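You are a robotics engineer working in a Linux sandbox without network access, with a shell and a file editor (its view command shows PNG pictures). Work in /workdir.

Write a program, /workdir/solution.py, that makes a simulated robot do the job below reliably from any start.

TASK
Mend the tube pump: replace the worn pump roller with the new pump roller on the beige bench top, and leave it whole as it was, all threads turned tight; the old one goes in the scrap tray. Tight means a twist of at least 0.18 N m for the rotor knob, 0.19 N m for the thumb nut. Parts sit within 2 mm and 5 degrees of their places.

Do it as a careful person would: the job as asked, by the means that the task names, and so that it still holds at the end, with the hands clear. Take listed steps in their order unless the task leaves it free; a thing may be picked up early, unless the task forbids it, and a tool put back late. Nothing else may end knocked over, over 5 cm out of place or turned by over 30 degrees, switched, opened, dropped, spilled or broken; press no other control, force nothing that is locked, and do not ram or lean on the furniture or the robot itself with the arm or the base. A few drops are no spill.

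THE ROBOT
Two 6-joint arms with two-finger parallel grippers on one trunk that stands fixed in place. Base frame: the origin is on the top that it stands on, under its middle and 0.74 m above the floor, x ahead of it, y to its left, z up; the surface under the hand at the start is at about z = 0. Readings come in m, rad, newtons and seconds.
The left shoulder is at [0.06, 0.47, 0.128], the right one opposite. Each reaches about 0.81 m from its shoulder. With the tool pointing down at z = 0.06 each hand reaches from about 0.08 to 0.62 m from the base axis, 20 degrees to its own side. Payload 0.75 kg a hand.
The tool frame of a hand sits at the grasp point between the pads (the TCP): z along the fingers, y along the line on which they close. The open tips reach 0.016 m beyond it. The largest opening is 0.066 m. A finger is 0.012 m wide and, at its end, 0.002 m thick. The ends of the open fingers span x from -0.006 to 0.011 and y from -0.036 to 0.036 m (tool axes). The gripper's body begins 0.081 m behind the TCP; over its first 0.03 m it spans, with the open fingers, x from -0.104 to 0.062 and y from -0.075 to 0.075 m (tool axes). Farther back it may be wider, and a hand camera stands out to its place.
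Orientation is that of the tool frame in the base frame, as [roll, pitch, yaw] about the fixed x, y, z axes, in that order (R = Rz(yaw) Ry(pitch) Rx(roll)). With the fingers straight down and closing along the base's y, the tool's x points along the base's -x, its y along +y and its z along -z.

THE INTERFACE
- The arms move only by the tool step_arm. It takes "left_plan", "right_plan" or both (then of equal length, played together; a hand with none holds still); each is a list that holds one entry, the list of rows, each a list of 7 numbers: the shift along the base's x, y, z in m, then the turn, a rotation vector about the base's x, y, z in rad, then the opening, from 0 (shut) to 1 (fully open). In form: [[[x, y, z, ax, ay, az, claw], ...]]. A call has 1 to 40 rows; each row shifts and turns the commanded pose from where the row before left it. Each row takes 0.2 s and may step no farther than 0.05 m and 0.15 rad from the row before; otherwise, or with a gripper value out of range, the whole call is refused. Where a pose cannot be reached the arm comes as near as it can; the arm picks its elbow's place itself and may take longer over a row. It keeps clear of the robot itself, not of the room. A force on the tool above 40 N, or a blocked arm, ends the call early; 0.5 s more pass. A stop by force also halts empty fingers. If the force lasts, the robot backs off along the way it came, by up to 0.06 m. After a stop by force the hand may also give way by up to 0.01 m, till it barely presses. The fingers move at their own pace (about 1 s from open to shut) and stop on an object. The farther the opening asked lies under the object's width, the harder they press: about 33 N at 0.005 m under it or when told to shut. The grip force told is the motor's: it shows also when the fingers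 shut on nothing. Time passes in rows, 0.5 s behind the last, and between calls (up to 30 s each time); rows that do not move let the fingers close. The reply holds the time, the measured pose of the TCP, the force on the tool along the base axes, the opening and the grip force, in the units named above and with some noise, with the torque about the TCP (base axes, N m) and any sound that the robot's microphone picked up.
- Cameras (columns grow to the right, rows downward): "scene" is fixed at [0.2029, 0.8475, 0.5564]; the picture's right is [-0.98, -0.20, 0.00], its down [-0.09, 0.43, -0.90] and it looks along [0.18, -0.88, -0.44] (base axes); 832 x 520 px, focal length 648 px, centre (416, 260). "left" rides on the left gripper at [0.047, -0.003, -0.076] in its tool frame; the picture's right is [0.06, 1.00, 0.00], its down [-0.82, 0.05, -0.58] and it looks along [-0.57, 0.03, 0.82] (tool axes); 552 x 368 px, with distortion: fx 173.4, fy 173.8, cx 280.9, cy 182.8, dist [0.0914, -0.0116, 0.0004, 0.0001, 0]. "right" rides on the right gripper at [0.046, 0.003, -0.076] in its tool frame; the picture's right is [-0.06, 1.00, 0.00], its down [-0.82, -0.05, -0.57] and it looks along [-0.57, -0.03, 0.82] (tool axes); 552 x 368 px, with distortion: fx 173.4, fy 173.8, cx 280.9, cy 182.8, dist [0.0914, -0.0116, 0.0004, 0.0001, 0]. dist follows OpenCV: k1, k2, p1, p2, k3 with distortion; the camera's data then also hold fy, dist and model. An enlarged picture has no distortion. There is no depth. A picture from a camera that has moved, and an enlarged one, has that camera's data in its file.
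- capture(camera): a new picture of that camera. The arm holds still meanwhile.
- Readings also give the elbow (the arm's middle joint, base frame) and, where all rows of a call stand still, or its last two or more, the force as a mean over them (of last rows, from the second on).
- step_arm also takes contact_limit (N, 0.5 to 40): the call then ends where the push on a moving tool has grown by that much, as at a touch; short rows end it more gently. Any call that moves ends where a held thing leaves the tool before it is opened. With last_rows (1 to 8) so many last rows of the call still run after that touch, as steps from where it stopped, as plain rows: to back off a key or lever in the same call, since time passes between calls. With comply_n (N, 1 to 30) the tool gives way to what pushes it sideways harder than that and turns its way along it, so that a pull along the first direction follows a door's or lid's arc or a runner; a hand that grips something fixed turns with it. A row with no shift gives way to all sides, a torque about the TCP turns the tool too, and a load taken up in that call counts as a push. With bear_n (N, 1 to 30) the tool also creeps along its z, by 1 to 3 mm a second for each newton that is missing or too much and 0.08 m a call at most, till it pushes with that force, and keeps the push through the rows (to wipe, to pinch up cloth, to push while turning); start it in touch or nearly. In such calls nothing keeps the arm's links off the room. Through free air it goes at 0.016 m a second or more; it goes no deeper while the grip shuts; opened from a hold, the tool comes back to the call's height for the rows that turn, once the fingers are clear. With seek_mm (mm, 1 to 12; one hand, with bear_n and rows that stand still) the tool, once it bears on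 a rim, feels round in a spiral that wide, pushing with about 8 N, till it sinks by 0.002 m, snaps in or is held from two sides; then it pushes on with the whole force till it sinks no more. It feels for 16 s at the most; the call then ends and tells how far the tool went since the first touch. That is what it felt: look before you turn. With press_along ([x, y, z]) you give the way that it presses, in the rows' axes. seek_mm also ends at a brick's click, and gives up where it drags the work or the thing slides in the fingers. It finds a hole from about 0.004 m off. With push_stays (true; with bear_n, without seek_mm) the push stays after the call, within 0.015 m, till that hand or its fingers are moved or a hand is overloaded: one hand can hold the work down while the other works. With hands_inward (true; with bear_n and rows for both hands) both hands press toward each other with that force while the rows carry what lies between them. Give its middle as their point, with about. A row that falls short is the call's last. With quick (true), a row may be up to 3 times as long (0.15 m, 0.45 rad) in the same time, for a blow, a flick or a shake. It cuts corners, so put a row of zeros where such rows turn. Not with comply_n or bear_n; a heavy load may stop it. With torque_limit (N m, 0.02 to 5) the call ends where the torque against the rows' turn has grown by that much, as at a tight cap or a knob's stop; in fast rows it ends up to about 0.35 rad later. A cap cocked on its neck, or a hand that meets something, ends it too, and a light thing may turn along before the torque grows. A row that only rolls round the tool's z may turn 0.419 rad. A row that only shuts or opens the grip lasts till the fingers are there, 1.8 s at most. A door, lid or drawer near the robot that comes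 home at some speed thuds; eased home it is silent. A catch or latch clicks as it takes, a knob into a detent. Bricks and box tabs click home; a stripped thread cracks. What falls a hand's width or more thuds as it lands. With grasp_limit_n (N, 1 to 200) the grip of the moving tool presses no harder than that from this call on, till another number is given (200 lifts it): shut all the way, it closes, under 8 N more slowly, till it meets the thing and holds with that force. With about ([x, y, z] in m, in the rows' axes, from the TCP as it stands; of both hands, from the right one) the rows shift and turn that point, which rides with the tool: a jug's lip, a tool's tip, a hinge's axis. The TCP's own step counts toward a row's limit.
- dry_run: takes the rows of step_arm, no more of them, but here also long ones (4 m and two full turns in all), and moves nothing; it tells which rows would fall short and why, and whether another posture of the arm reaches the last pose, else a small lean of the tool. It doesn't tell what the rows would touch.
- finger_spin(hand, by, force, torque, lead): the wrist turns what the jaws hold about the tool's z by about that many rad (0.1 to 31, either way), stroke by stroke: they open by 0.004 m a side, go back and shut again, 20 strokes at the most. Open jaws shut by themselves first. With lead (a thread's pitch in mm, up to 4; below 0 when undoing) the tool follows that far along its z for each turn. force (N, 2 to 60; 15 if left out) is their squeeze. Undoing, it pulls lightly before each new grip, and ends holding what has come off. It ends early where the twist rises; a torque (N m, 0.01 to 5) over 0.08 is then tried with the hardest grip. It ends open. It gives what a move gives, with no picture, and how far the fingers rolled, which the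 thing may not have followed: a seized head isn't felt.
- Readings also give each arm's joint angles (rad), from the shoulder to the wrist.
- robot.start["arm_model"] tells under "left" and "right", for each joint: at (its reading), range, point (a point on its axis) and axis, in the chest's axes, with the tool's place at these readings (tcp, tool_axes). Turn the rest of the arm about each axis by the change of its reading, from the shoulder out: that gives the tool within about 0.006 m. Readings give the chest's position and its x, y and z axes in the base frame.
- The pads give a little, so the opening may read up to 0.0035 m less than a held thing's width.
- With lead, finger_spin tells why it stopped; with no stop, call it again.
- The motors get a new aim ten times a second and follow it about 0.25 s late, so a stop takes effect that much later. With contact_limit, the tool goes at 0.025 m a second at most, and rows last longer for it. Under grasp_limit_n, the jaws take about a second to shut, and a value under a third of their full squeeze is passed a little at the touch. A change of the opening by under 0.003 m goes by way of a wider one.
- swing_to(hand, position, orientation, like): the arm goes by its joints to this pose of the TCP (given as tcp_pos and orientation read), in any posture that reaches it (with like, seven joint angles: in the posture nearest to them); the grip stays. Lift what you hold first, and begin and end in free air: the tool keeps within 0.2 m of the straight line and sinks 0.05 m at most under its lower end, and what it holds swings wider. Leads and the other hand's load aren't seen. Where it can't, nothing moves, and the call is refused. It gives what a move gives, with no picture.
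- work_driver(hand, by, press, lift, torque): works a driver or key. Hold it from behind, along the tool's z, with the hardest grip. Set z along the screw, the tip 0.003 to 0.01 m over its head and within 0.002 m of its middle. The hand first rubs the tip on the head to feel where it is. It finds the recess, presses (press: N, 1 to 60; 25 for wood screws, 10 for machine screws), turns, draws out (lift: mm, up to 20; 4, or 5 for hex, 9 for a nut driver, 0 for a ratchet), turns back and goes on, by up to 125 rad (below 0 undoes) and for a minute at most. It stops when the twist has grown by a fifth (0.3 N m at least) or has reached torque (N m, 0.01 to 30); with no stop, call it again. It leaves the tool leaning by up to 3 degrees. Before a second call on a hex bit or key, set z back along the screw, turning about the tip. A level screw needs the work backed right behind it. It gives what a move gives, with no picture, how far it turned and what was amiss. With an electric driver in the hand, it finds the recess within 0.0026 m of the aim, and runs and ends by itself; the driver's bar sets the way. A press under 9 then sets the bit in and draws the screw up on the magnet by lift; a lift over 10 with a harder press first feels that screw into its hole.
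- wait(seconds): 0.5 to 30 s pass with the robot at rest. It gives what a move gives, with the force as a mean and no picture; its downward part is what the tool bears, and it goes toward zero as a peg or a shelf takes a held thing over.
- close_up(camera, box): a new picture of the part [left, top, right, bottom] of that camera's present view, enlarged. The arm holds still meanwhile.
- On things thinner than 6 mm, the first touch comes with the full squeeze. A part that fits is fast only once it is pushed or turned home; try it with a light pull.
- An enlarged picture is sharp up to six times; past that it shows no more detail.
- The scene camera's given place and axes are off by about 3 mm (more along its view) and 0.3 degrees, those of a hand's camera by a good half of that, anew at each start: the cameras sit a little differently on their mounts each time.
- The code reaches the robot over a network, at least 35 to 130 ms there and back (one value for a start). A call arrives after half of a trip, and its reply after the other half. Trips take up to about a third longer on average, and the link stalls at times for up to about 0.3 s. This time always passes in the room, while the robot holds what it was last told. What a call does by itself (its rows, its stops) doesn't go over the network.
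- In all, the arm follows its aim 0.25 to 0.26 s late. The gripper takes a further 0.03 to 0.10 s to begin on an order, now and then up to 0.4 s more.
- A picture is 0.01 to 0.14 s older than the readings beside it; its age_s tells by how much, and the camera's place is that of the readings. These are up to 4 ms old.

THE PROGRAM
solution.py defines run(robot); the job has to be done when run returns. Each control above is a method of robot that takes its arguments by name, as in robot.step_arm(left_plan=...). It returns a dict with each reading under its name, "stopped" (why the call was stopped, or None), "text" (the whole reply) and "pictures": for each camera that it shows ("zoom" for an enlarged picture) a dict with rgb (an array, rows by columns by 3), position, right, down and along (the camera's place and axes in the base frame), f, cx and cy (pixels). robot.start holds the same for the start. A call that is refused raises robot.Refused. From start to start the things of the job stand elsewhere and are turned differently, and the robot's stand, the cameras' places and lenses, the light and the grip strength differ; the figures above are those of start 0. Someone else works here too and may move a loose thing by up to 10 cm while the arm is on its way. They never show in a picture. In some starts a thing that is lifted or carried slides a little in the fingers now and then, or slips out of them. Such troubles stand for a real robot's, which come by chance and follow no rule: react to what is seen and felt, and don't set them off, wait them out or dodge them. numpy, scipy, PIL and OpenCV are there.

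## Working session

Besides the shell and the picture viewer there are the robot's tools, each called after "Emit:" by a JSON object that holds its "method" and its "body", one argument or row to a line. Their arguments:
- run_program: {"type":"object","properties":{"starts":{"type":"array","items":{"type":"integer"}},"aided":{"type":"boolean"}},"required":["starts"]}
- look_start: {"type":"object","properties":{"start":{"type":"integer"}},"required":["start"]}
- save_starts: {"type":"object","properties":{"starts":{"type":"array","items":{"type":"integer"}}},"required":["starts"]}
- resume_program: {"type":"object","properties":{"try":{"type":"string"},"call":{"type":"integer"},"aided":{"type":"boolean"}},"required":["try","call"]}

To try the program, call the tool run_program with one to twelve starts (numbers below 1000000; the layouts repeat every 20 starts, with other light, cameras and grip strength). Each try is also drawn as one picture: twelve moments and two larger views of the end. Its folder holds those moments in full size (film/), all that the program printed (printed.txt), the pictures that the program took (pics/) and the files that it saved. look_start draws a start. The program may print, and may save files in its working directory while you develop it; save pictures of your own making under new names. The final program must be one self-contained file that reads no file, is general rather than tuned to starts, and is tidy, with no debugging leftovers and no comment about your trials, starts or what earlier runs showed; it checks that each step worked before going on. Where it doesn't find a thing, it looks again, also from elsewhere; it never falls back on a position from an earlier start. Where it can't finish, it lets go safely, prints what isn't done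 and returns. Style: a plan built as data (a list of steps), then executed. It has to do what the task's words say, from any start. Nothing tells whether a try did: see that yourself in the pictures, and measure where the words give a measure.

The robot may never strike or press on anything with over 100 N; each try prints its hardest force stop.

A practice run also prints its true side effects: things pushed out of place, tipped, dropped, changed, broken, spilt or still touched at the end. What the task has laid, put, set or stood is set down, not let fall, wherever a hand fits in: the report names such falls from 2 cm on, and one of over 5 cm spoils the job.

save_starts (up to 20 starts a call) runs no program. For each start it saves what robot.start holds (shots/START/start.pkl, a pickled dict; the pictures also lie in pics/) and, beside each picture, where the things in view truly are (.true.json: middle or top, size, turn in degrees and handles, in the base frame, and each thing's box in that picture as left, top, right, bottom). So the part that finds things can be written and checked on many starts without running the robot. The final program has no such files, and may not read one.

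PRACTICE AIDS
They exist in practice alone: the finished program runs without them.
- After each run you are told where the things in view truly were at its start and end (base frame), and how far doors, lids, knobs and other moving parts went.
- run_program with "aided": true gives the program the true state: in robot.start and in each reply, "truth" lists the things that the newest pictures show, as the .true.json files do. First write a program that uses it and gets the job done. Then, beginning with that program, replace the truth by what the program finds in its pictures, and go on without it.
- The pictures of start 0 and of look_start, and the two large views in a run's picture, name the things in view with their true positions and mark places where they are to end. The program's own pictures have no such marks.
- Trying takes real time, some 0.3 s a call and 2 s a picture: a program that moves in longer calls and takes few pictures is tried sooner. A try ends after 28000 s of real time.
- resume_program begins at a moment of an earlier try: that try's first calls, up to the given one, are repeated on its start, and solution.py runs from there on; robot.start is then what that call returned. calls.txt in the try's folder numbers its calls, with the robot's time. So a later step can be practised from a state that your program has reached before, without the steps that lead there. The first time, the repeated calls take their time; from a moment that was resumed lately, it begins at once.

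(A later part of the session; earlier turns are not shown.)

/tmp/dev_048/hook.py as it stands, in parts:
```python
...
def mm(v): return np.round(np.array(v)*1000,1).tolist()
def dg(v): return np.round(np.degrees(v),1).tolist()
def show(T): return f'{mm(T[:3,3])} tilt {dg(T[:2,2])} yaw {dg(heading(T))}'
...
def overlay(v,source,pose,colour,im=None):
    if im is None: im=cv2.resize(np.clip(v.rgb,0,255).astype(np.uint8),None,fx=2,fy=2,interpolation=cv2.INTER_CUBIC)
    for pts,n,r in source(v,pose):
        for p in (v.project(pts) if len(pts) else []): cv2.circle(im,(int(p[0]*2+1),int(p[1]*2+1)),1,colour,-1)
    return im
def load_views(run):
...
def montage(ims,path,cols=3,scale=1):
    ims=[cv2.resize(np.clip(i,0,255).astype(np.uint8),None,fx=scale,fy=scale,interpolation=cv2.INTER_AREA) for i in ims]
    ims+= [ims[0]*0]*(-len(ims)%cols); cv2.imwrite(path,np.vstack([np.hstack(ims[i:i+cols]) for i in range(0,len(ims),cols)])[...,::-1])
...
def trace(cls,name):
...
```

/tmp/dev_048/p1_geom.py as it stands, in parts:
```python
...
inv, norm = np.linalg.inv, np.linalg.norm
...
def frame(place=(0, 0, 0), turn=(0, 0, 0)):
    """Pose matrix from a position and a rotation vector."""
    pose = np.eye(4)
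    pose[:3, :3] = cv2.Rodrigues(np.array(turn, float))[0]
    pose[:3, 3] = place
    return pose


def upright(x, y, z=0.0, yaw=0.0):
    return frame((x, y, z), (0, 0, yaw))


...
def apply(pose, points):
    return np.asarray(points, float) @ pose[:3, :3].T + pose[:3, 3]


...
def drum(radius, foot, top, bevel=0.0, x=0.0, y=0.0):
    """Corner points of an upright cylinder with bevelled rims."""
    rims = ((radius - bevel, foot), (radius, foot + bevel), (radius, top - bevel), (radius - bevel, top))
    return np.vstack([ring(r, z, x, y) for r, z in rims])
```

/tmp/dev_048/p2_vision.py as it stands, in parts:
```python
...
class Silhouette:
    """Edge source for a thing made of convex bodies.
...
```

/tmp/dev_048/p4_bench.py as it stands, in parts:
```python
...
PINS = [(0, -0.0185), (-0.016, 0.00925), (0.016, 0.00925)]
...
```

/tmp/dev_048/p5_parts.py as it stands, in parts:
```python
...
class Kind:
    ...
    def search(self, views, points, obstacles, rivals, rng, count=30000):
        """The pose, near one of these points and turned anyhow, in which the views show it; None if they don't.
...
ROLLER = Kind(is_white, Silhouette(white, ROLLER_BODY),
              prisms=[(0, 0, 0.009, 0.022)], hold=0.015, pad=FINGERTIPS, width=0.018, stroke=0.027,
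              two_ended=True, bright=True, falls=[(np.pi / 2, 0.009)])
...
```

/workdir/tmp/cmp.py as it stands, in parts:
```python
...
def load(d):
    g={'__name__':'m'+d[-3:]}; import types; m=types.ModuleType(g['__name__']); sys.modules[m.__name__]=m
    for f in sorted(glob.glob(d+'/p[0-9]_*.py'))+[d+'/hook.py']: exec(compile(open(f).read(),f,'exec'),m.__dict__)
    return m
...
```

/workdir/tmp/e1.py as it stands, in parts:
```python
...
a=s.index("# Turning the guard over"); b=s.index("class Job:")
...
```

```bash
cd /workdir; cat dev/p[0-9]_*.py > solution.py; cp solution.py /workdir/clean_049.py; for s in 409 560 576; do echo "== $s"; grep -n -B22 -A3 "^Trouble" runs/049_start$s/trace.txt | grep -v "fit_resting\|STATE" | cut -c1-170 | tail -60; done
```

```text
== 409
150-===== take_off knob
151-[230-230 t304] best_grip(knob) 1.2171 right [0.0, 0.0, 22.0] tilt [0.0, 0.0] yaw -75.0
152-      v53 fit_pump 0.64/217 moved [-5.0, 3.0, 8.5] [0.6, 0.9, 0.2]
153-      v54 fit_pump 0.83/290 moved [3.6, -1.8, -7.6] [-0.6, -0.8, -0.0]
154-      v55 fit_pump 0.80/271 moved [1.8, -0.7, -0.9] [-0.1, -0.1, -0.1]
155-      v56 fit_pump 0.80/274 moved [-0.1, 0.0, 0.1] [-0.0, -0.0, -0.0]
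156-    turn right -5.70 True turns 0.90 twist -0.07 at [1.4, -1.2, 9.3] F[-0.0, -2.0, -4.0] gap 26.2
157-      v57 fit_pump 0.75/174 moved [0.3, 0.1, -0.1] [-0.1, 0.2, -0.0]
158-    turn right -5.69 True turns 1.81 twist -0.07 at [0.2, -0.4, 9.0] F[-2.0, -2.0, -5.0] gap 26.6
159-      v58 fit_pump 0.75/172 moved [-0.2, -0.2, 0.1] [-0.0, 0.1, -0.0]
160-    turn right -5.69 True turns 2.71 twist -0.05 at [0.3, -0.0, 8.2] F[1.0, 6.0, 2.0] gap 26.7
161-      v59 fit_pump 0.75/170 moved [0.0, 0.2, 0.0] [-0.0, 0.0, 0.0]
162-    turn right -5.70 True turns 3.62 twist -0.03 at [0.4, -0.8, 10.4] F[0.0, -0.0, 0.0] gap 26.7
163-      v60 fit_pump 0.77/178 moved [0.0, 0.1, -0.0] [-0.0, -0.0, 0.0]
164-    turn right -5.70 True turns 4.52 twist -0.06 at [0.4, -1.0, 9.8] F[3.0, 4.0, 3.0] gap 26.3
165-      v61 fit_pump 0.76/179 moved [0.2, -0.1, 0.0] [-0.0, 0.0, 0.0]
166-    turn right -5.70 True turns 5.43 twist -0.07 at [-0.3, -0.2, 9.2] F[3.0, 5.0, 1.0] gap 26.6
167-[288-290 t388] comes_up(right) False F[-1.0, -1.0, -11.0] gap 26.4
168-      v62 fit_pump 0.71/166 moved [-0.3, 0.1, -0.1] [0.0, 0.0, -0.0]
169-[239-302 t400] unscrew(right knob) RAISED Trouble the right hand is held up F[-3.0, -4.0, -1.0] gap 48.5
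170-[230-302 t400] pick(knob) RAISED Trouble the right hand is held up
171:Trouble: the right hand is held up
172-[302-304 t404] free_hands() 
173-===== look_round
== 560
81-      clutter 0
82-      v44 fit_held 0.62/51 moved [-0.2, -0.1, -0.5] [0.0, -0.4, -0.0]
83-      v44 fit_held 0.89/80 moved [-1.4, -0.5, -5.8] [1.6, -4.8, -0.0]
84-      v44 fit_held 0.56/44 moved [-4.2, -1.3, -6.5] [0.4, -0.8, 0.0]
85-      v44 fit_held 0.92/83 moved [-4.7, -1.4, -6.0] [0.2, 0.6, -0.0]
86-      v44 fit_held 0.54/37 moved [-1.8, -0.5, -0.6] [0.0, -0.4, 0.2]
87-      v44 fit_held 0.94/85 moved [-8.0, -2.3, -5.9] [-1.1, 5.8, -0.0]
88-      v44 fit_held 0.93/84 moved [-0.1, -0.0, -0.1] [-0.0, 0.1, -0.0]
89-[180-185 t255] lower(left right nut) -0.0003 F[-2.0, 0.0, 12.0] gap 24.1
92-[188-189 t259] sight(left right nut) True F[0.0, 0.0, -2.0] gap 45.2
93-[177-189 t259] set_down(left right nut)  F[0.0, 0.0, -2.0] gap 45.2
95-===== take_off guard
96-[189-189 t259] best_grip(guard) 0.1183 left [0.0, 3.0, 27.0] tilt [0.0, 0.0] yaw -90.0
97-      v46 fit_pump 0.75/282 moved [-0.1, -0.9, -0.1] [0.0, 0.1, 0.0]
98-      v47 fit_held 0.82/145 moved [1.3, -0.4, 0.0] [0.0, 0.1, 0.0]
99-      v47 fit_held 0.82/145 moved [0.0, 0.0, 0.0] [0.0, 0.0, 0.0]
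100-[189-199 t269] pick(guard) left
101-[199-199 t269] parking_spot(left guard) [176.0, 224.0, 0.0] tilt [0.0, 0.0] yaw -166.5 F[-1.0, -0.0, -2.0] gap 41.3
102-   ! 200 stopped in row 12 (left hand): the held thing left the tool; the commanded pose is now the measured one stopped in row 12 (left hand): the held thing left th
103:Trouble: stopped in row 12 (left hand): the held thing left the tool; the commanded pose is now the measured one
104-[200-203 t276] free_hands() 
105-===== look_round
106-      v48 calibrate_mount 0.96/92 moved [0.0, -0.0, -0.0] [0.0, -0.0, -0.0]
--
349-      v104 fit_pump 0.70/228 moved [0.0, -0.2, -0.5] [-0.0, 0.0, -0.0]
350-      v105 fit_held 0.80/64 moved [0.0, 0.0, -0.0] [0.1, 0.1, 0.0]
351-      v105 fit_held 0.80/64 moved [-0.0, 0.0, -0.0] [0.0, 0.0, 0.0]
352-[461-464 t564] lower(right new roller) 0.0278 F[1.0, 1.0, 8.0] gap 16.9
353-[458-464 t564] touch_down(right new roller) 0.0278 F[1.0, 1.0, 8.0] gap 16.9
354-      v106 fit_pump 0.70/229 moved [-0.1, 0.2, 0.1] [0.1, 0.0, 0.0]
355-      v107 fit_held 0.84/67 moved [-0.0, -0.0, 0.0] [-0.1, -0.1, 0.0]
356-      v107 fit_held 0.84/67 moved [-0.0, -0.0, 0.0] [0.0, -0.0, 0.0]
357-      v108 fit_pump 0.70/230 moved [0.0, -0.0, -0.1] [0.0, 0.0, -0.0]
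358-      v109 fit_held 0.84/67 moved [-0.0, -0.0, 0.0] [0.0, -0.0, 0.0]
359-      v109 fit_held 0.84/67 moved [-0.0, -0.0, 0.0] [0.0, -0.0, 0.0]
360-[476-479 t573] lower(right new roller) 0.0274 F[-1.0, 3.0, 7.0] gap 17.1
361-[469-479 t573] touch_down(right new roller) 0.0274 F[-1.0, 3.0, 7.0] gap 17.1
362-      v110 fit_pump 0.72/234 moved [0.2, -0.1, 0.2] [-0.0, -0.0, -0.0]
363-      v111 fit_held 0.81/65 moved [0.0, -0.0, 0.0] [-0.0, -0.0, 0.0]
364-      v111 fit_held 0.81/65 moved [0.0, -0.0, -0.0] [-0.0, 0.0, -0.0]
365-      v112 fit_pump 0.72/234 moved [-0.2, 0.1, 0.1] [-0.0, -0.0, 0.0]
366-      v113 fit_held 0.90/72 moved [0.0, 0.0, -0.1] [0.0, 0.2, 0.0]
367-      v113 fit_held 0.90/72 moved [0.0, 0.0, -0.0] [-0.1, 0.1, -0.0]
368-[492-493 t581] lower(right new roller) 0.0264 F[0.0, 2.0, 7.0] gap 16.8
369-[485-493 t581] touch_down(right new roller) 0.0264 F[0.0, 2.0, 7.0] gap 16.8
370-[384-494 t582] insert(right new roller) RAISED Trouble the new roller does not go on F[-3.0, -5.0, -1.0] gap 16.8
371:Trouble: the new roller does not go on
372-[494-497 t585] comes_up(right) True F[-2.0, -4.0, -1.0] gap 16.8
373-[497-497 t585] parking_spot(right new roller) [176.0, -64.0, 0.0] tilt [0.0, 0.0] yaw 75.3 F[-2.0, -4.0, -1.0] gap 16.8
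374-      clutter 0
== 576
293-[349-350 t466] sight(left new roller) True F[1.0, -1.0, 1.0] gap 38.3
296-[351-352 t467] sight(left new roller) False F[2.0, -2.0, -0.0] gap 38.3
297-[344-352 t467] pick(new roller) RAISED Trouble the new roller is not where it was
298:Trouble: the new roller is not where it was
299-[352-354 t472] free_hands() 
300-===== look_round
--
428-      v121 fit_held 0.65/51 moved [-0.0, -0.0, -0.1] [0.0, -0.0, 0.0]
429-[518-522 t629] lower(left new roller) 0.0277 F[1.0, 0.0, 6.0] gap 16.9
430-[513-522 t629] touch_down(left new roller) 0.0277 F[1.0, 0.0, 6.0] gap 16.9
431-      v122 fit_pump 0.86/173 moved [-0.0, -0.0, 0.3] [-0.0, 0.0, 0.0]
432-      v123 fit_held 0.65/51 moved [-0.0, -0.0, 0.0] [-0.1, 0.0, -0.0]
433-      v123 fit_held 0.65/51 moved [-0.0, -0.0, 0.0] [-0.1, 0.0, -0.0]
434-      v123 fit_held 0.36/27 moved [0.6, 0.0, 5.4] [-0.1, 0.5, -0.0]
435-      v123 fit_held 0.65/50 moved [-1.5, -0.0, -0.9] [0.2, 5.1, 0.0]
436-      v123 fit_held 0.35/26 moved [-0.4, 0.1, 5.3] [-0.0, -0.1, 0.0]
437-      v123 fit_held 0.56/43 moved [-3.6, -0.0, -3.0] [0.5, 8.9, 0.1]
438-      v123 fit_held 0.65/51 moved [0.0, -0.0, 0.0] [-0.0, 0.0, -0.0]
439-      v124 fit_pump 0.86/172 moved [-0.1, 0.1, -0.3] [0.0, 0.0, -0.0]
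440-      v125 fit_held 0.64/50 moved [-0.0, -0.0, -0.0] [0.0, -0.0, -0.0]
441-      v125 fit_held 0.64/50 moved [-0.0, -0.0, -0.0] [0.0, -0.0, -0.0]
442-      v125 fit_held 0.29/22 moved [0.7, -0.4, 3.6] [-0.2, 0.3, 0.0]
443-      v125 fit_held 0.63/49 moved [-1.6, -0.0, -1.2] [0.4, 5.0, 0.0]
444-      v125 fit_held 0.30/22 moved [-0.2, -0.3, 3.3] [0.1, -0.0, 0.0]
445-      v125 fit_held 0.59/47 moved [-3.4, -0.0, -2.4] [0.8, 9.7, 0.2]
446-      v125 fit_held 0.64/50 moved [-0.0, -0.0, -0.0] [0.0, -0.0, 0.0]
447-[533-538 t639] lower(left new roller) 0.0276 F[1.0, -0.0, 10.0] gap 16.9
448-[530-538 t639] touch_down(left new roller) 0.0276 F[1.0, -0.0, 10.0] gap 16.9
449-[410-540 t641] insert(left new roller) RAISED Trouble the new roller does not go on F[-2.0, 3.0, -1.0] gap 16.9
450:Trouble: the new roller does not go on
451-[540-542 t642] comes_up(left) True F[-2.0, 3.0, -1.0] gap 16.9
452-[542-542 t642] parking_spot(left new roller) [240.0, 112.0, 0.0] tilt [0.0, 0.0] yaw 59.3 F[-2.0, 3.0, -1.0] gap 16.9
453-      clutter 0
```

```bash
cd /workdir; cat dev/lib.py; grep -n "new roller\|=====" runs/049_start560/trace.txt | cut -c1-150 | sed -n 1,80p | grep -v "lower(" | tail -42; grep -n "new roller\|=====" runs/049_start576/trace.txt | cut -c1-150 | grep -v "lower(" | sed -n 10,50p
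```

```text
import glob
for f in sorted(glob.glob('/workdir/dev/p[0-9]_*.py'))+['/workdir/dev/hook.py']: exec(compile(open(f).read(),f,'exec'))
122:[240-243 t331] find(new roller) 
125:===== take_off guard
127:===== take_off knob
222:===== take_off disc
252:===== scrap worn roller
294:===== put_on new roller
295:[368-368 t494] best_grip(new roller) 1.3160 right [-0.0, -0.0, 27.4] tilt [10.0, 10.0] yaw -135.0
296:[368-368 t494] best_grip(new roller) 1.3160 right [-0.0, -0.0, 27.4] tilt [10.0, 10.0] yaw -135.0
299:[369-370 t497] sight(right new roller) True F[-2.0, -2.0, -1.0] gap 37.7
302:[371-372 t499] sight(right new roller) True F[1.0, 0.0, 1.0] gap 37.7
305:[368-384 t510] pick(new roller) right
324:[390-419 t537] touch_down(right new roller) 0.0268 F[0.0, 1.0, 9.0] gap 16.9
332:[424-434 t546] touch_down(right new roller) 0.0277 F[1.0, 2.0, 6.0] gap 16.9
345:[439-451 t557] touch_down(right new roller) 0.0268 F[0.0, 0.0, 9.0] gap 16.9
353:[458-464 t564] touch_down(right new roller) 0.0278 F[1.0, 1.0, 8.0] gap 16.9
361:[469-479 t573] touch_down(right new roller) 0.0274 F[-1.0, 3.0, 7.0] gap 17.1
369:[485-493 t581] touch_down(right new roller) 0.0264 F[0.0, 2.0, 7.0] gap 16.8
370:[384-494 t582] insert(right new roller) RAISED Trouble the new roller does not go on F[-3.0, -5.0, -1.0] gap 16.8
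371:Trouble: the new roller does not go on
373:[497-497 t585] parking_spot(right new roller) [176.0, -64.0, 0.0] tilt [0.0, 0.0] yaw 75.3 F[-2.0, -4.0, -1.0] gap 16.8
385:[508-509 t597] sight(right new roller) True F[-1.0, 1.0, -2.0] gap 37.4
386:[499-509 t597] set_down(right new roller)  F[-1.0, 1.0, -2.0] gap 37.4
388:===== look_round
412:[553-554 t658] sight(right new roller) True F[-0.0, -2.0, -2.0] gap 65.7
413:[551-554 t658] find(new roller) 
416:===== put_on new roller
417:[554-554 t658] best_grip(new roller) 0.6022 left [-2.6, -1.5, 27.0] tilt [0.0, 0.0] yaw 30.0
418:[554-554 t658] best_grip(new roller) 0.6022 left [-2.6, -1.5, 27.0] tilt [0.0, 0.0] yaw 30.0
421:[556-557 t666] sight(left new roller) True F[-1.0, 6.0, -1.0] gap 38.1
424:[558-559 t667] sight(left new roller) True F[-0.0, -0.0, 2.0] gap 38.1
427:[554-566 t674] pick(new roller) left
440:[574-596 t698] touch_down(left new roller) 0.0009 F[-0.0, -0.0, 9.0] gap 16.7
441:[566-596 t698] insert(left new roller)  F[-0.0, -0.0, 9.0] gap 16.7
444:[599-600 t701] is_home(left new roller) True F[-1.0, -1.0, -1.0] gap 29.0
446:===== put_on disc
485:===== put_on knob
581:===== tighten knob
614:===== put_on guard
646:===== put_on left nut
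702:===== tighten left nut
734:===== put_on right nut
762:===== tighten right nut
258:===== put_on new roller
259:[344-344 t455] best_grip(new roller) 1.1523 left [0.0, -3.0, 27.0] tilt [0.0, 0.0] yaw 90.0
260:[344-344 t455] best_grip(new roller) 1.1523 left [0.0, -3.0, 27.0] tilt [0.0, 0.0] yaw 90.0
264:[347-348 t465] sight(left new roller) True F[-4.0, 3.0, -0.0] gap 38.3
293:[349-350 t466] sight(left new roller) True F[1.0, -1.0, 1.0] gap 38.3
296:[351-352 t467] sight(left new roller) False F[2.0, -2.0, -0.0] gap 38.3
297:[344-352 t467] pick(new roller) RAISED Trouble the new roller is not where it was
298:Trouble: the new roller is not where it was
300:===== look_round
323:[397-398 t536] sight(left new roller) True F[-3.0, 1.0, -2.0] gap 66.1
324:[396-398 t536] find(new roller) 
327:===== put_on new roller
328:[398-398 t536] best_grip(new roller) 1.8317 left [-5.9, -0.0, 25.9] tilt [14.2, 0.0] yaw 0.0
329:[398-398 t536] best_grip(new roller) 1.8317 left [-5.9, -0.0, 25.9] tilt [14.2, 0.0] yaw 0.0
332:[399-400 t541] sight(left new roller) True F[0.0, -1.0, 1.0] gap 38.0
335:[401-402 t543] sight(left new roller) True F[-0.0, -1.0, 1.0] gap 38.0
338:[398-410 t550] pick(new roller) left
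357:[419-434 t569] touch_down(left new roller) 0.0274 F[1.0, -3.0, 6.0] gap 16.9
375:[442-453 t581] touch_down(left new roller) 0.0271 F[0.0, -1.0, 6.0] gap 16.9
394:[461-482 t602] touch_down(left new roller) 0.0270 F[-0.0, -0.0, 7.0] gap 16.9
412:[490-504 t617] touch_down(left new roller) 0.0264 F[-2.0, 2.0, 10.0] gap 16.9
430:[513-522 t629] touch_down(left new roller) 0.0277 F[1.0, 0.0, 6.0] gap 16.9
448:[530-538 t639] touch_down(left new roller) 0.0276 F[1.0, -0.0, 10.0] gap 16.9
449:[410-540 t641] insert(left new roller) RAISED Trouble the new roller does not go on F[-2.0, 3.0, -1.0] gap 16.9
450:Trouble: the new roller does not go on
452:[542-542 t642] parking_spot(left new roller) [240.0, 112.0, 0.0] tilt [0.0, 0.0] yaw 59.3 F[-2.0, 3.0, -1.0] gap 16.9
459:[554-555 t656] sight(left new roller) True F[-0.0, 0.0, -2.0] gap 37.9
460:[544-555 t656] set_down(left new roller)  F[-0.0, 0.0, -2.0] gap 37.9
462:===== look_round
485:[600-601 t722] sight(left new roller) True F[1.0, -2.0, 2.0] gap 65.8
486:[599-601 t722] find(new roller) 
489:===== put_on new roller
490:[601-601 t722] best_grip(new roller) 1.1114 left [-1.5, -2.6, 27.0] tilt [0.0, 0.0] yaw 60.0
491:[601-601 t722] best_grip(new roller) 1.1114 left [-1.5, -2.6, 27.0] tilt [0.0, 0.0] yaw 60.0
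494:[602-603 t726] sight(left new roller) True F[-1.0, 1.0, 0.0] gap 37.9
497:[604-605 t727] sight(left new roller) True F[0.0, -0.0, 1.0] gap 37.9
500:[601-615 t736] pick(new roller) left
514:[624-644 t759] touch_down(left new roller) 0.0004 F[3.0, -3.0, 7.0] gap 16.9
515:[615-644 t759] insert(left new roller)  F[3.0, -3.0, 7.0] gap 16.9
518:[647-648 t762] is_home(left new roller) True F[-2.0, 4.0, -2.0] gap 29.2
520:===== put_on disc
```

```bash
cd /workdir; python3 - <<'EOF'
import glob,re
rows=[]
for f in sorted(glob.glob('runs/0[234]*_start*/trace.txt')):
    n=int(f.split('/')[1][:3])
    if n<25: continue
    L=open(f).read().split('\n'); grip=None; td=[]
    for l in L:
        m=re.search(r'best_grip\(new roller\) (\S+) (\w+) (\[.*?\]) tilt \[(.*?), (.*?)\] yaw (\S+)',l)
        if m: grip=(m[2],round((float(m[4])**2+float(m[5])**2)**.5),float(m[6])); td=[]
        m=re.search(r'touch_down\(\w+ new roller\) (\S+)',l)
        if m and m[1]!='RAISED': td.append(float(m[1]))
        if re.search(r'\] insert\(\w+ new roller',l): rows.append((f.split('/')[1],grip,len(td),'RAISED' in l))
import collections
c=collections.defaultdict(list)
for r in rows: c[r[1][1]].append(r[2] if not r[3] else -r[2])
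for k in c: print(k,len(c[k]),c[k])
for r in rows:
    if r[1][1]>0 or r[2]>1: print(r)
EOF
grep -n "^def " dev/hook.py; sed -n '/^def overlay/,/^$/p;/^def load_views/,/^$/p;/^def montage/,/^$/p' dev/hook.py | cut -c1-220
```

```text
14 20 [1, 1, 1, 1, 2, 0, 3, 2, 1, 4, 1, 1, 1, 1, 3, 1, 1, -6, 1, -6]
0 87 [2, 1, 0, 1, 1, 2, 1, 1, 1, 1, 1, 1, 1, 1, 1, 4, 1, 1, 1, 2, 1, 0, 0, 1, 1, 0, 1, 1, 0, 1, 0, 0, 0, 1, 1, 0, 1, 1, 2, 1, 1, 2, 1, 1, 6, 1, 1, 1, 0, 0, 1, 1, 1, 1, 1, 1, 1, 2, 1, 1, 1, 1, 2, 1, 2, 1, 1, 1, 1, 4, 1, 1, 2, 1, 1, 1, 1, 1, 1, 1, 1, 4, 1, 1, 2, 1, 1]
('025_start40', ('right', 14, -135.0), 1, False)
('025_start43', ('left', 0, 75.0), 2, False)
('025_start49', ('left', 0, 120.0), 2, False)
('026_start100', ('right', 14, -135.0), 1, False)
('026_start105', ('left', 0, -45.0), 4, False)
('026_start107', ('right', 14, -75.0), 1, False)
('026_start110', ('left', 0, 120.0), 2, False)
('029_start240', ('right', 14, -135.0), 1, False)
('030_start240', ('right', 14, -135.0), 2, False)
('032_start260', ('right', 14, -135.0), 0, True)
('032_start260', ('right', 14, 105.0), 3, False)
('032_start265', ('left', 14, 15.0), 2, False)
('032_start268', ('right', 14, 135.0), 1, False)
('033_start313', ('left', 0, 135.0), 2, False)
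('033_start314', ('left', 14, 120.0), 4, False)
('033_start317', ('left', 0, -135.0), 2, False)
('033_start319', ('left', 14, 90.0), 1, False)
('033_start325', ('left', 0, -45.0), 6, False)
('034_start340', ('right', 14, -135.0), 1, False)
('034_start347', ('right', 14, -75.0), 1, False)
('034_start358', ('left', 0, 105.0), 2, False)
('041_start452', ('left', 0, 105.0), 2, False)
('041_start460', ('right', 14, -135.0), 1, False)
('041_start467', ('right', 14, -75.0), 3, False)
('041_start480', ('right', 14, -135.0), 1, False)
('041_start489', ('left', 0, 120.0), 2, False)
('042_start562', ('left', 0, 120.0), 4, False)
('042_start565', ('left', 0, -45.0), 2, False)
('042_start567', ('right', 14, -75.0), 1, False)
('049_start560', ('right', 14, -135.0), 6, True)
('049_start573', ('left', 0, 135.0), 4, False)
('049_start574', ('left', 14, 90.0), 1, False)
('049_start576', ('left', 14, 0.0), 6, True)
('049_start577', ('left', 0, -135.0), 2, False)
16:def mm(v): return np.round(np.array(v)*1000,1).tolist()
17:def dg(v): return np.round(np.degrees(v),1).tolist()
18:def show(T): return f'{mm(T[:3,3])} tilt {dg(T[:2,2])} yaw {dg(heading(T))}'
19:def extra(r): return ' | '.join(l for l in r['text'].split('\n') if not l.startswith(('left_','right_','left joints allow','right joints allow','chest','t:','stops so far')))
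20:def state(name,obj,robot):
29:def restore(path,robot):
36:def _spy_shoot(self,*a,**k):
41:def overlay(v,source,pose,colour,im=None):
46:def load_views(run):
56:def montage(ims,path,cols=3,scale=1):
61:def brief(x):
70:def trace(cls,name):
82:def _spy_fit(self,views,source,pose,*a,**k):
91:def dev_run(robot,body):
def overlay(v,source,pose,colour,im=None):
    if im is None: im=cv2.resize(np.clip(v.rgb,0,255).astype(np.uint8),None,fx=2,fy=2,interpolation=cv2.INTER_CUBIC)
    for pts,n,r in source(v,pose):
        for p in (v.project(pts) if len(pts) else []): cv2.circle(im,(int(p[0]*2+1),int(p[1]*2+1)),1,colour,-1)
    return im
def load_views(run):
def load_views(run):
    import glob
    import glob
    out=[]
    out=[]
    for d,f in zip(pickle.load(open(run+'/views.pkl','rb')),sorted(glob.glob(run+'/pics/*_zoom.png'),key=lambda f:int(os.path.basename(f).split('_')[0]))):
    for d,f in zip(pickle.load(open(run+'/views.pkl','rb')),sorted(glob.glob(run+'/pics/*_zoom.png'),key=lambda f:int(os.path.basename(f).split('_')[0]))):
        v=View(dict(rgb=cv2.imread(f)[...,::-1],f=d['f'],cx=d['centre'][0]+.5,cy=d['centre'][1]+.5),d['camera'],d['gains'])
        v=View(dict(rgb=cv2.imread(f)[...,::-1],f=d['f'],cx=d['centre'][0]+.5,cy=d['centre'][1]+.5),d['camera'],d['gains'])
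        for k in d:
        for k in d:
            if k not in('centre',): setattr(v,k,d[k])
            if k not in('centre',): setattr(v,k,d[k])
        for side in (-1,1): v.hide(apply(v.tool,(np.vstack([FINGER_TIP,FINGER_BACK])+(0,d['gap']/2,0))*(1,side,1)))
        for side in (-1,1): v.hide(apply(v.tool,(np.vstack([FINGER_TIP,FINGER_BACK])+(0,d['gap']/2,0))*(1,side,1)))
        v.file=f; v.shot=(dict(d.get('pic',{}),rgb=cv2.imread(f)[...,::-1]),d['joints'],d['gap']); out.append(v)
        v.file=f; v.shot=(dict(d.get('pic',{}),rgb=cv2.imread(f)[...,::-1]),d['joints'],d['gap']); out.append(v)
    return out
    return out
def montage(ims,path,cols=3,scale=1):
def montage(ims,path,cols=3,scale=1):
def montage(ims,path,cols=3,scale=1):
    ims=[cv2.resize(np.clip(i,0,255).astype(np.uint8),None,fx=scale,fy=scale,interpolation=cv2.INTER_AREA) for i in ims]
    ims=[cv2.resize(np.clip(i,0,255).astype(np.uint8),None,fx=scale,fy=scale,interpolation=cv2.INTER_AREA) for i in ims]
    ims=[cv2.resize(np.clip(i,0,255).astype(np.uint8),None,fx=scale,fy=scale,interpolation=cv2.INTER_AREA) for i in ims]
    ims+= [ims[0]*0]*(-len(ims)%cols); cv2.imwrite(path,np.vstack([np.hstack(ims[i:i+cols]) for i in range(0,len(ims),cols)])[...,::-1])
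    ims+= [ims[0]*0]*(-len(ims)%cols); cv2.imwrite(path,np.vstack([np.hstack(ims[i:i+cols]) for i in range(0,len(ims),cols)])[...,::-1])
    ims+= [ims[0]*0]*(-len(ims)%cols); cv2.imwrite(path,np.vstack([np.hstack(ims[i:i+cols]) for i in range(0,len(ims),cols)])[...,::-1])
TRUE={'left nut':'thumb nut','right nut':'thumb nut','guard':'pump guard','knob':'rotor knob','disc':'rotor disc','worn roller':'worn pump roller','new roller':'pump roller'}
TRUE={'left nut':'thumb nut','right nut':'thumb nut','guard':'pump guard','knob':'rotor knob','disc':'rotor disc','worn roller':'worn pump roller','new roller':'pump roller'}
TRUE={'left nut':'thumb nut','right nut':'thumb nut','guard':'pump guard','knob':'rotor knob','disc':'rotor disc','worn roller':'worn pump roller','new roller':'pump roller'}
ROBOT=[None]; DEPTH=[0]
ROBOT=[None]; DEPTH=[0]
ROBOT=[None]; DEPTH=[0]
def brief(x):
def brief(x):
def brief(x):
    if isinstance(x,Part): return x.name
    if isinstance(x,Part): return x.name
    if isinstance(x,Part): return x.name
    if isinstance(x,Arm): return x.side
    if isinstance(x,Arm): return x.side
    if isinstance(x,Arm): return x.side
    if isinstance(x,np.ndarray): return show(x) if x.shape==(4,4) else str(x)
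    if isinstance(x,np.ndarray): return show(x) if x.shape==(4,4) else str(x)
    if isinstance(x,np.ndarray): return show(x) if x.shape==(4,4) else str(x)
    if isinstance(x,np.floating): return f'{x:.4f}'
    if isinstance(x,np.floating): return f'{x:.4f}'
    if isinstance(x,np.floating): return f'{x:.4f}'
    if isinstance(x,tuple): return ' '.join(brief(i) for i in x)
    if isinstance(x,tuple): return ' '.join(brief(i) for i in x)
    if isinstance(x,tuple): return ' '.join(brief(i) for i in x)
    if isinstance(x,list): return '..'
    if isinstance(x,list): return '..'
    if isinstance(x,list): return '..'
    if isinstance(x,float): return f'{x:.4f}'
    if isinstance(x,float): return f'{x:.4f}'
    if isinstance(x,float): return f'{x:.4f}'
    return str(x)
    return str(x)
    return str(x)
def trace(cls,name):
def trace(cls,name):
def trace(cls,name):
    f=getattr(cls,name)
    f=getattr(cls,name)
    f=getattr(cls,name)
    def g(self,*a,**k):
    def g(self,*a,**k):
    def g(self,*a,**k):
        r=ROBOT[0]; n=r.n if r else 0; out='?'
        r=ROBOT[0]; n=r.n if r else 0; out='?'
        r=ROBOT[0]; n=r.n if r else 0; out='?'
        try:
        try:
        try:
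            out=f(self,*a,**k); return out
            out=f(self,*a,**k); return out
            out=f(self,*a,**k); return out
        except Exception as e: out=f'RAISED {type(e).__name__} {e}'; raise
        except Exception as e: out=f'RAISED {type(e).__name__} {e}'; raise
        except Exception as e: out=f'RAISED {type(e).__name__} {e}'; raise
        finally:
        finally:
        finally:
            arm=self if isinstance(self,Arm) else next((x for x in a if isinstance(x,Arm)),None)
            arm=self if isinstance(self,Arm) else next((x for x in a if isinstance(x,Arm)),None)
            arm=self if isinstance(self,Arm) else next((x for x in a if isinstance(x,Arm)),None)
            if r: print(f'[{n}-{r.n} t{r.__dict__.get("t",0):.0f}] {name}({" ".join(brief(x) for x in a if isinstance(x,(Part,Arm,str)))})',brief(out) if out is not None else '',*([f'F{arm.force.round(0).tolist()} gap {a
            if r: print(f'[{n}-{r.n} t{r.__dict__.get("t",0):.0f}] {name}({" ".join(brief(x) for x in a if isinstance(x,(Part,Arm,str)))})',brief(out) if out is not None else '',*([f'F{arm.force.round(0).tolist()} gap {a
            if r: print(f'[{n}-{r.n} t{r.__dict__.get("t",0):.0f}] {name}({" ".join(brief(x) for x in a if isinstance(x,(Part,Arm,str)))})',brief(out) if out is not None else '',*([f'F{arm.force.round(0).tolist()} gap {a
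    setattr(cls,name,g)
    setattr(cls,name,g)
    setattr(cls,name,g)
_fit=Fit.__init__
_fit=Fit.__init__
_fit=Fit.__init__
def _spy_fit(self,views,source,pose,*a,**k):
def _spy_fit(self,views,source,pose,*a,**k):
def _spy_fit(self,views,source,pose,*a,**k):
    _fit(self,views,source,pose,*a,**k)
    _fit(self,views,source,pose,*a,**k)
    _fit(self,views,source,pose,*a,**k)
    import sys; who=sys._getframe(1).f_code.co_name
    import sys; who=sys._getframe(1).f_code.co_name
    import sys; who=sys._getframe(1).f_code.co_name
    if ROBOT[0] and who not in('find_pump','<listcomp>','<genexpr>') and VIEWS:
    if ROBOT[0] and who not in('find_pump','<listcomp>','<genexpr>') and VIEWS:
    if ROBOT[0] and who not in('find_pump','<listcomp>','<genexpr>') and VIEWS:
        d=inv(pose)@self.pose; i=len(VIEWS)-1; VIEWS[-1].setdefault('fits',[]).append((who,pose,self.pose))
        d=inv(pose)@self.pose; i=len(VIEWS)-1; VIEWS[-1].setdefault('fits',[]).append((who,pose,self.pose))
        d=inv(pose)@self.pose; i=len(VIEWS)-1; VIEWS[-1].setdefault('fits',[]).append((who,pose,self.pose))
        print(f'      v{i} {who} {self.share:.2f}/{self.count} moved {mm(d[:3,3]+d[:3,2]*.11*(who=="fit_pump")-UP*.11*(who=="fit_pump"))} {dg(between(np.eye(4),d)[1])}')
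        print(f'      v{i} {who} {self.share:.2f}/{self.count} moved {mm(d[:3,3]+d[:3,2]*.11*(who=="fit_pump")-UP*.11*(who=="fit_pump"))} {dg(between(np.eye(4),d)[1])}')
        print(f'      v{i} {who} {self.share:.2f}/{self.count} moved {mm(d[:3,3]+d[:3,2]*.11*(who=="fit_pump")-UP*.11*(who=="fit_pump"))} {dg(between(np.eye(4),d)[1])}')
Fit.__init__=_spy_fit
Fit.__init__=_spy_fit
Fit.__init__=_spy_fit
```

```bash
cd /workdir; cat > tmp/r1.py <<'EOF'
exec(open('/workdir/dev/lib.py').read())
ims=[]
for run,vp,vh in (('049_start560',106,107),('049_start576',122,123)):
    V=load_views('runs/'+run)
    pump=[f for f in V[vp].fits if f[0]=='fit_pump'][-1][2]; held=V[vh].fits[-1][2]
    print(run,'held in tool',show(inv(V[vh].tool)@held),'in pump',show(inv(pump)@held),'cam in pump',mm(apply(inv(pump),V[vh].camera[:3,3])))
    pin=Silhouette(dark,drum(.003,.076,.104,0,*PINS[0]))
    for v in (V[vp],V[vh]):
        im=overlay(v,pump_edges,pump,(0,255,0)); im=overlay(v,ROLLER.edges,v.tool@inv(V[vh].tool)@held,(255,0,0),im); im=overlay(v,pin,pump,(255,255,0),im); ims.append(im)
montage(ims,'tmp/a.png',2,.75)
EOF
python3 tmp/r1.py
```

```text
049_start560 held in tool [6.3, -0.1, 22.9] tilt [-13.5, 0.0] yaw -134.3 in pump [-0.8, -17.7, 119.0] tilt [0.1, 0.5] yaw 59.7 cam in pump [13.5, -76.5, 205.5]
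049_start576 held in tool [0.2, -1.2, 25.5] tilt [15.1, -0.3] yaw -0.5 in pump [2.7, -18.1, 122.1] tilt [0.3, 0.4] yaw 60.0 cam in pump [11.6, -0.9, 234.5]
```

View /workdir/tmp/a.png

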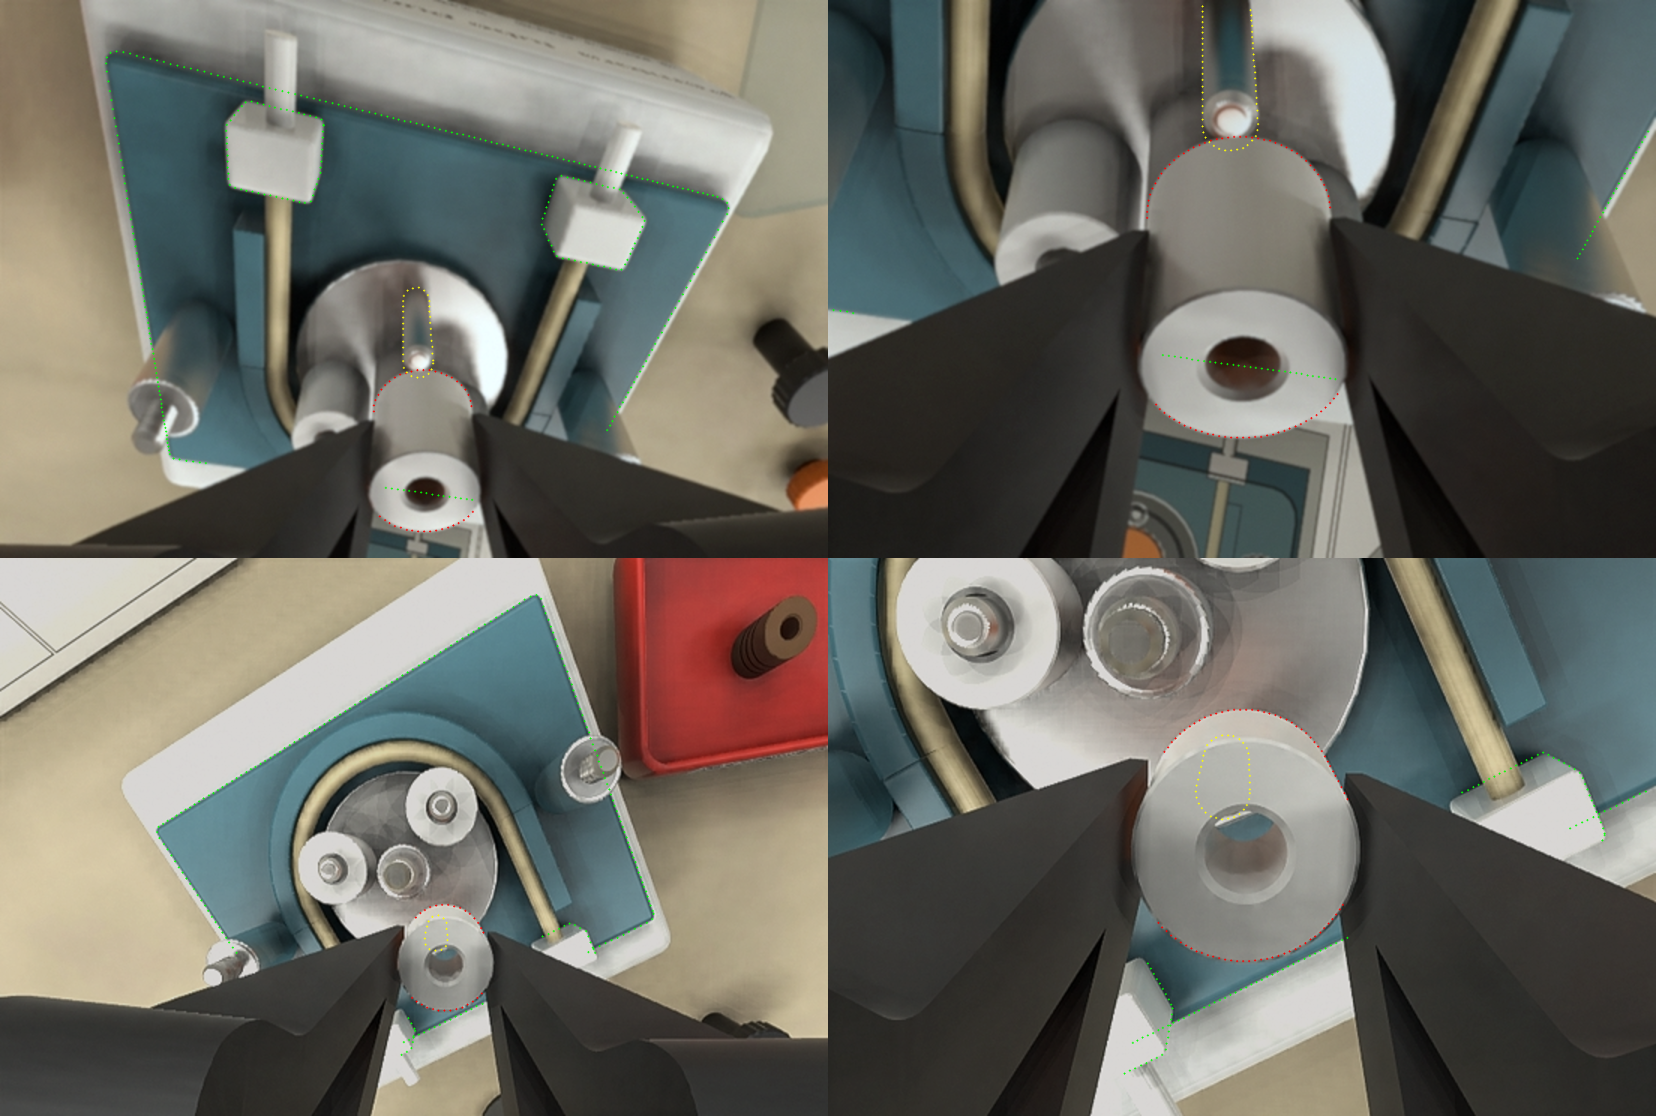

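```bash
cd /workdir; cat > tmp/r2.py <<'EOF'
exec(open('/workdir/dev/lib.py').read())
import sys,re
def cases(run):
    L=open(f'runs/{run}/trace.txt').read().split('\n'); V=pickle.load(open(f'runs/{run}/views.pkl','rb'))
    log={n:(k,r) for n,name,k,r in pickle.load(open(f'runs/{run}/log.pkl','rb'))}
    on=False; st='state_look_round_.pkl'; lastp=lasth=None
    for l in L:
        if l.startswith('====='): on='put_on new roller' in l
        if not on: continue
        m=re.match(r'\s+v(\d+) fit_pump',l)
        if m: lastp=int(m[1])
        m=re.match(r'\s+v(\d+) fit_held',l)
        if m: lasth=int(m[1])
        m=re.match(r'\[(\d+)-(\d+) .*lower\((\w+) new roller\) (\S+)',l)
        if m and lastp is not None and m[4]!='RAISED' and lasth==lastp+1:
            pump=[f for f in V[lastp]['fits'] if f[0]=='fit_pump'][-1][2]; v=V[lasth]; held=inv(v['tool'])@v['fits'][-1][2]
            corr=v['tool']@inv(v['read_pose']); s=m[3]; out=[]
            for n in range(int(m[1]),int(m[2])+1):
                r=log[n][1]
                if s+'_tcp_pos' not in r: continue
                T=frame(r[s+'_tcp_pos']); T[:3,:3]=Rotation.from_euler('xyz',r[s+'_orientation']).as_matrix()
                p=inv(pump@upright(*PINS[0],.076))@corr@T@held; out.append((mm(p[:3,3]),dg(p[:2,2]),np.round(r[s+'_ft_force']).tolist()))
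            yield float(m[4]),out
if __name__=='__main__':
  for run in sys.argv[1:]:
    print(run)
    for h,out in cases(run):
        near=[o for o in out if 24<o[0][2]<31]
        print('  ',h,' '.join(str(o[0]) for o in near[-4:]),near[-1][1:] if near else '')
EOF
python3 tmp/r2.py 049_start560 049_start576 049_start573 049_start574 049_start571 042_start562
```

```text
049_start560
   0.0288 [0.3, 0.5, 29.1] [-0.7, 0.3, 28.9] [-1.9, 1.3, 28.9] [-1.9, 1.4, 28.5] ([0.8, -0.3], [-2.0, -1.0, 5.0])
   0.0268 [0.9, -0.0, 28.9] [-2.1, 1.2, 28.5] [-0.3, 1.0, 28.5] [-0.3, -0.1, 26.6] ([0.1, 0.2], [0.0, 1.0, 9.0])
   0.0277 [-1.4, 1.3, 30.3] [-0.9, 1.3, 27.8] ([0.3, 0.6], [1.0, 2.0, 6.0])
   0.0268 [1.0, 1.7, 28.1] [1.0, 1.7, 28.0] [0.6, 1.8, 28.0] [-0.4, 0.4, 26.9] ([0.1, 0.7], [0.0, 0.0, 9.0])
   0.0278 [-1.4, 0.5, 30.2] [-1.5, 0.8, 29.1] [-1.4, 0.8, 27.8] ([0.4, 0.5], [1.0, 1.0, 8.0])
   0.0274 [-0.4, 0.7, 30.3] [-1.2, 0.1, 29.4] [-0.7, 1.0, 27.5] ([-0.4, 0.2], [-1.0, 3.0, 7.0])
   0.0264 [-0.7, -0.4, 26.5] [-0.7, -0.2, 26.5] ([-0.3, 0.7], [0.0, 2.0, 7.0])
   0.0009 [1.1, 1.1, 29.8] [0.1, 0.2, 27.2] [-0.4, -0.1, 25.2] [-0.2, -0.1, 25.2] ([-1.1, -0.0], [1.0, -2.0, 1.0])
049_start576
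   0.0274 [0.6, 0.2, 27.3] [0.7, 0.2, 27.3] [0.7, 0.2, 27.3] [0.7, 0.1, 27.3] ([-0.4, 0.4], [1.0, -3.0, 6.0])
   0.0271 [0.2, -0.4, 27.5] [0.6, -0.5, 27.1] ([-0.1, 0.1], [0.0, -1.0, 6.0])
   0.027 [1.4, -0.1, 28.7] [1.4, -0.3, 28.6] [1.0, -0.4, 28.0] [2.5, 0.9, 27.0] ([-0.9, -0.5], [0.0, -1.0, 8.0])
   0.027 [1.1, 0.3, 27.1] [1.1, 0.3, 27.1] [1.4, 0.4, 27.1] [2.4, 0.8, 27.0] ([-0.9, -0.5], [-0.0, -0.0, 7.0])
   0.0264 [-0.0, 0.5, 27.6] [-0.5, 0.2, 26.7] [-0.6, 0.3, 26.6] [-0.6, 0.4, 26.4] ([0.1, -0.1], [-2.0, 2.0, 10.0])
   0.0277 [0.7, 0.8, 28.7] [0.7, 1.2, 27.6] ([-0.1, 0.2], [1.0, 0.0, 6.0])
   0.0276 [0.2, -1.9, 30.4] [0.7, -0.9, 28.9] [0.1, -0.1, 27.7] [0.3, -0.1, 27.7] ([0.3, 0.0], [1.0, -0.0, 10.0])
   0.0004 [-0.0, -0.2, 28.0] [0.8, 0.6, 27.7] ([0.8, 0.3], [3.0, -4.0, 1.0])
049_start573
   0.0273 [-2.5, -0.2, 28.0] [-0.8, 0.6, 27.3] [0.6, 1.1, 27.3] [1.5, 1.2, 27.3] ([-0.7, -0.4], [0.0, 0.0, 11.0])
   0.0272 [0.1, 0.8, 30.5] [0.1, 0.7, 29.3] [-0.8, 0.3, 27.2] ([0.3, -0.3], [1.0, 0.0, 10.0])
   0.0272 [-1.6, -0.5, 27.9] [0.6, 0.3, 27.2] ([0.1, 0.2], [0.0, -0.0, 9.0])
   0.0263 [0.4, -0.3, 28.2] [0.6, -0.2, 27.0] [0.7, -0.0, 26.5] [0.5, 0.0, 26.4] ([0.3, -0.3], [2.0, -2.0, 6.0])
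   0.0004 [-0.9, 0.7, 27.8] [-1.1, 0.1, 26.2] [-0.8, 0.1, 26.0] [-0.6, 0.2, 24.2] ([0.6, -0.5], [1.0, -1.0, -0.0])
049_start574
   0.001 [1.3, -1.1, 28.8] [-0.3, -0.0, 26.9] [-0.5, -0.5, 26.7] [-0.0, -0.1, 25.9] ([0.2, -0.1], [1.0, -2.0, 1.0])
049_start571
   0.0005 [0.4, -0.4, 29.5] [0.1, -0.6, 27.7] [0.8, -0.4, 27.1] [1.6, -0.1, 26.7] ([-0.9, 0.0], [1.0, -2.0, 0.0])
042_start562
   0.0264 [0.3, -0.6, 29.7] [-0.2, -0.6, 27.9] [0.3, -0.3, 26.5] [0.3, -0.4, 26.4] ([0.0, 0.1], [1.0, -2.0, 6.0])
   0.0266 [0.9, -1.5, 27.3] [0.5, -1.0, 26.9] [0.4, -1.0, 26.8] ([0.2, -0.8], [-1.0, -2.0, 6.0])
   0.0263 [1.6, -0.8, 30.4] [0.6, -0.5, 26.4] ([0.1, -0.3], [-0.0, -1.0, 7.0])
   0.0013 [-0.8, -0.6, 29.3] [-0.3, -0.3, 27.9] [-0.5, -0.3, 27.9] [-0.5, -1.3, 25.7] ([0.1, -0.1], [1.0, -4.0, 1.0])
```

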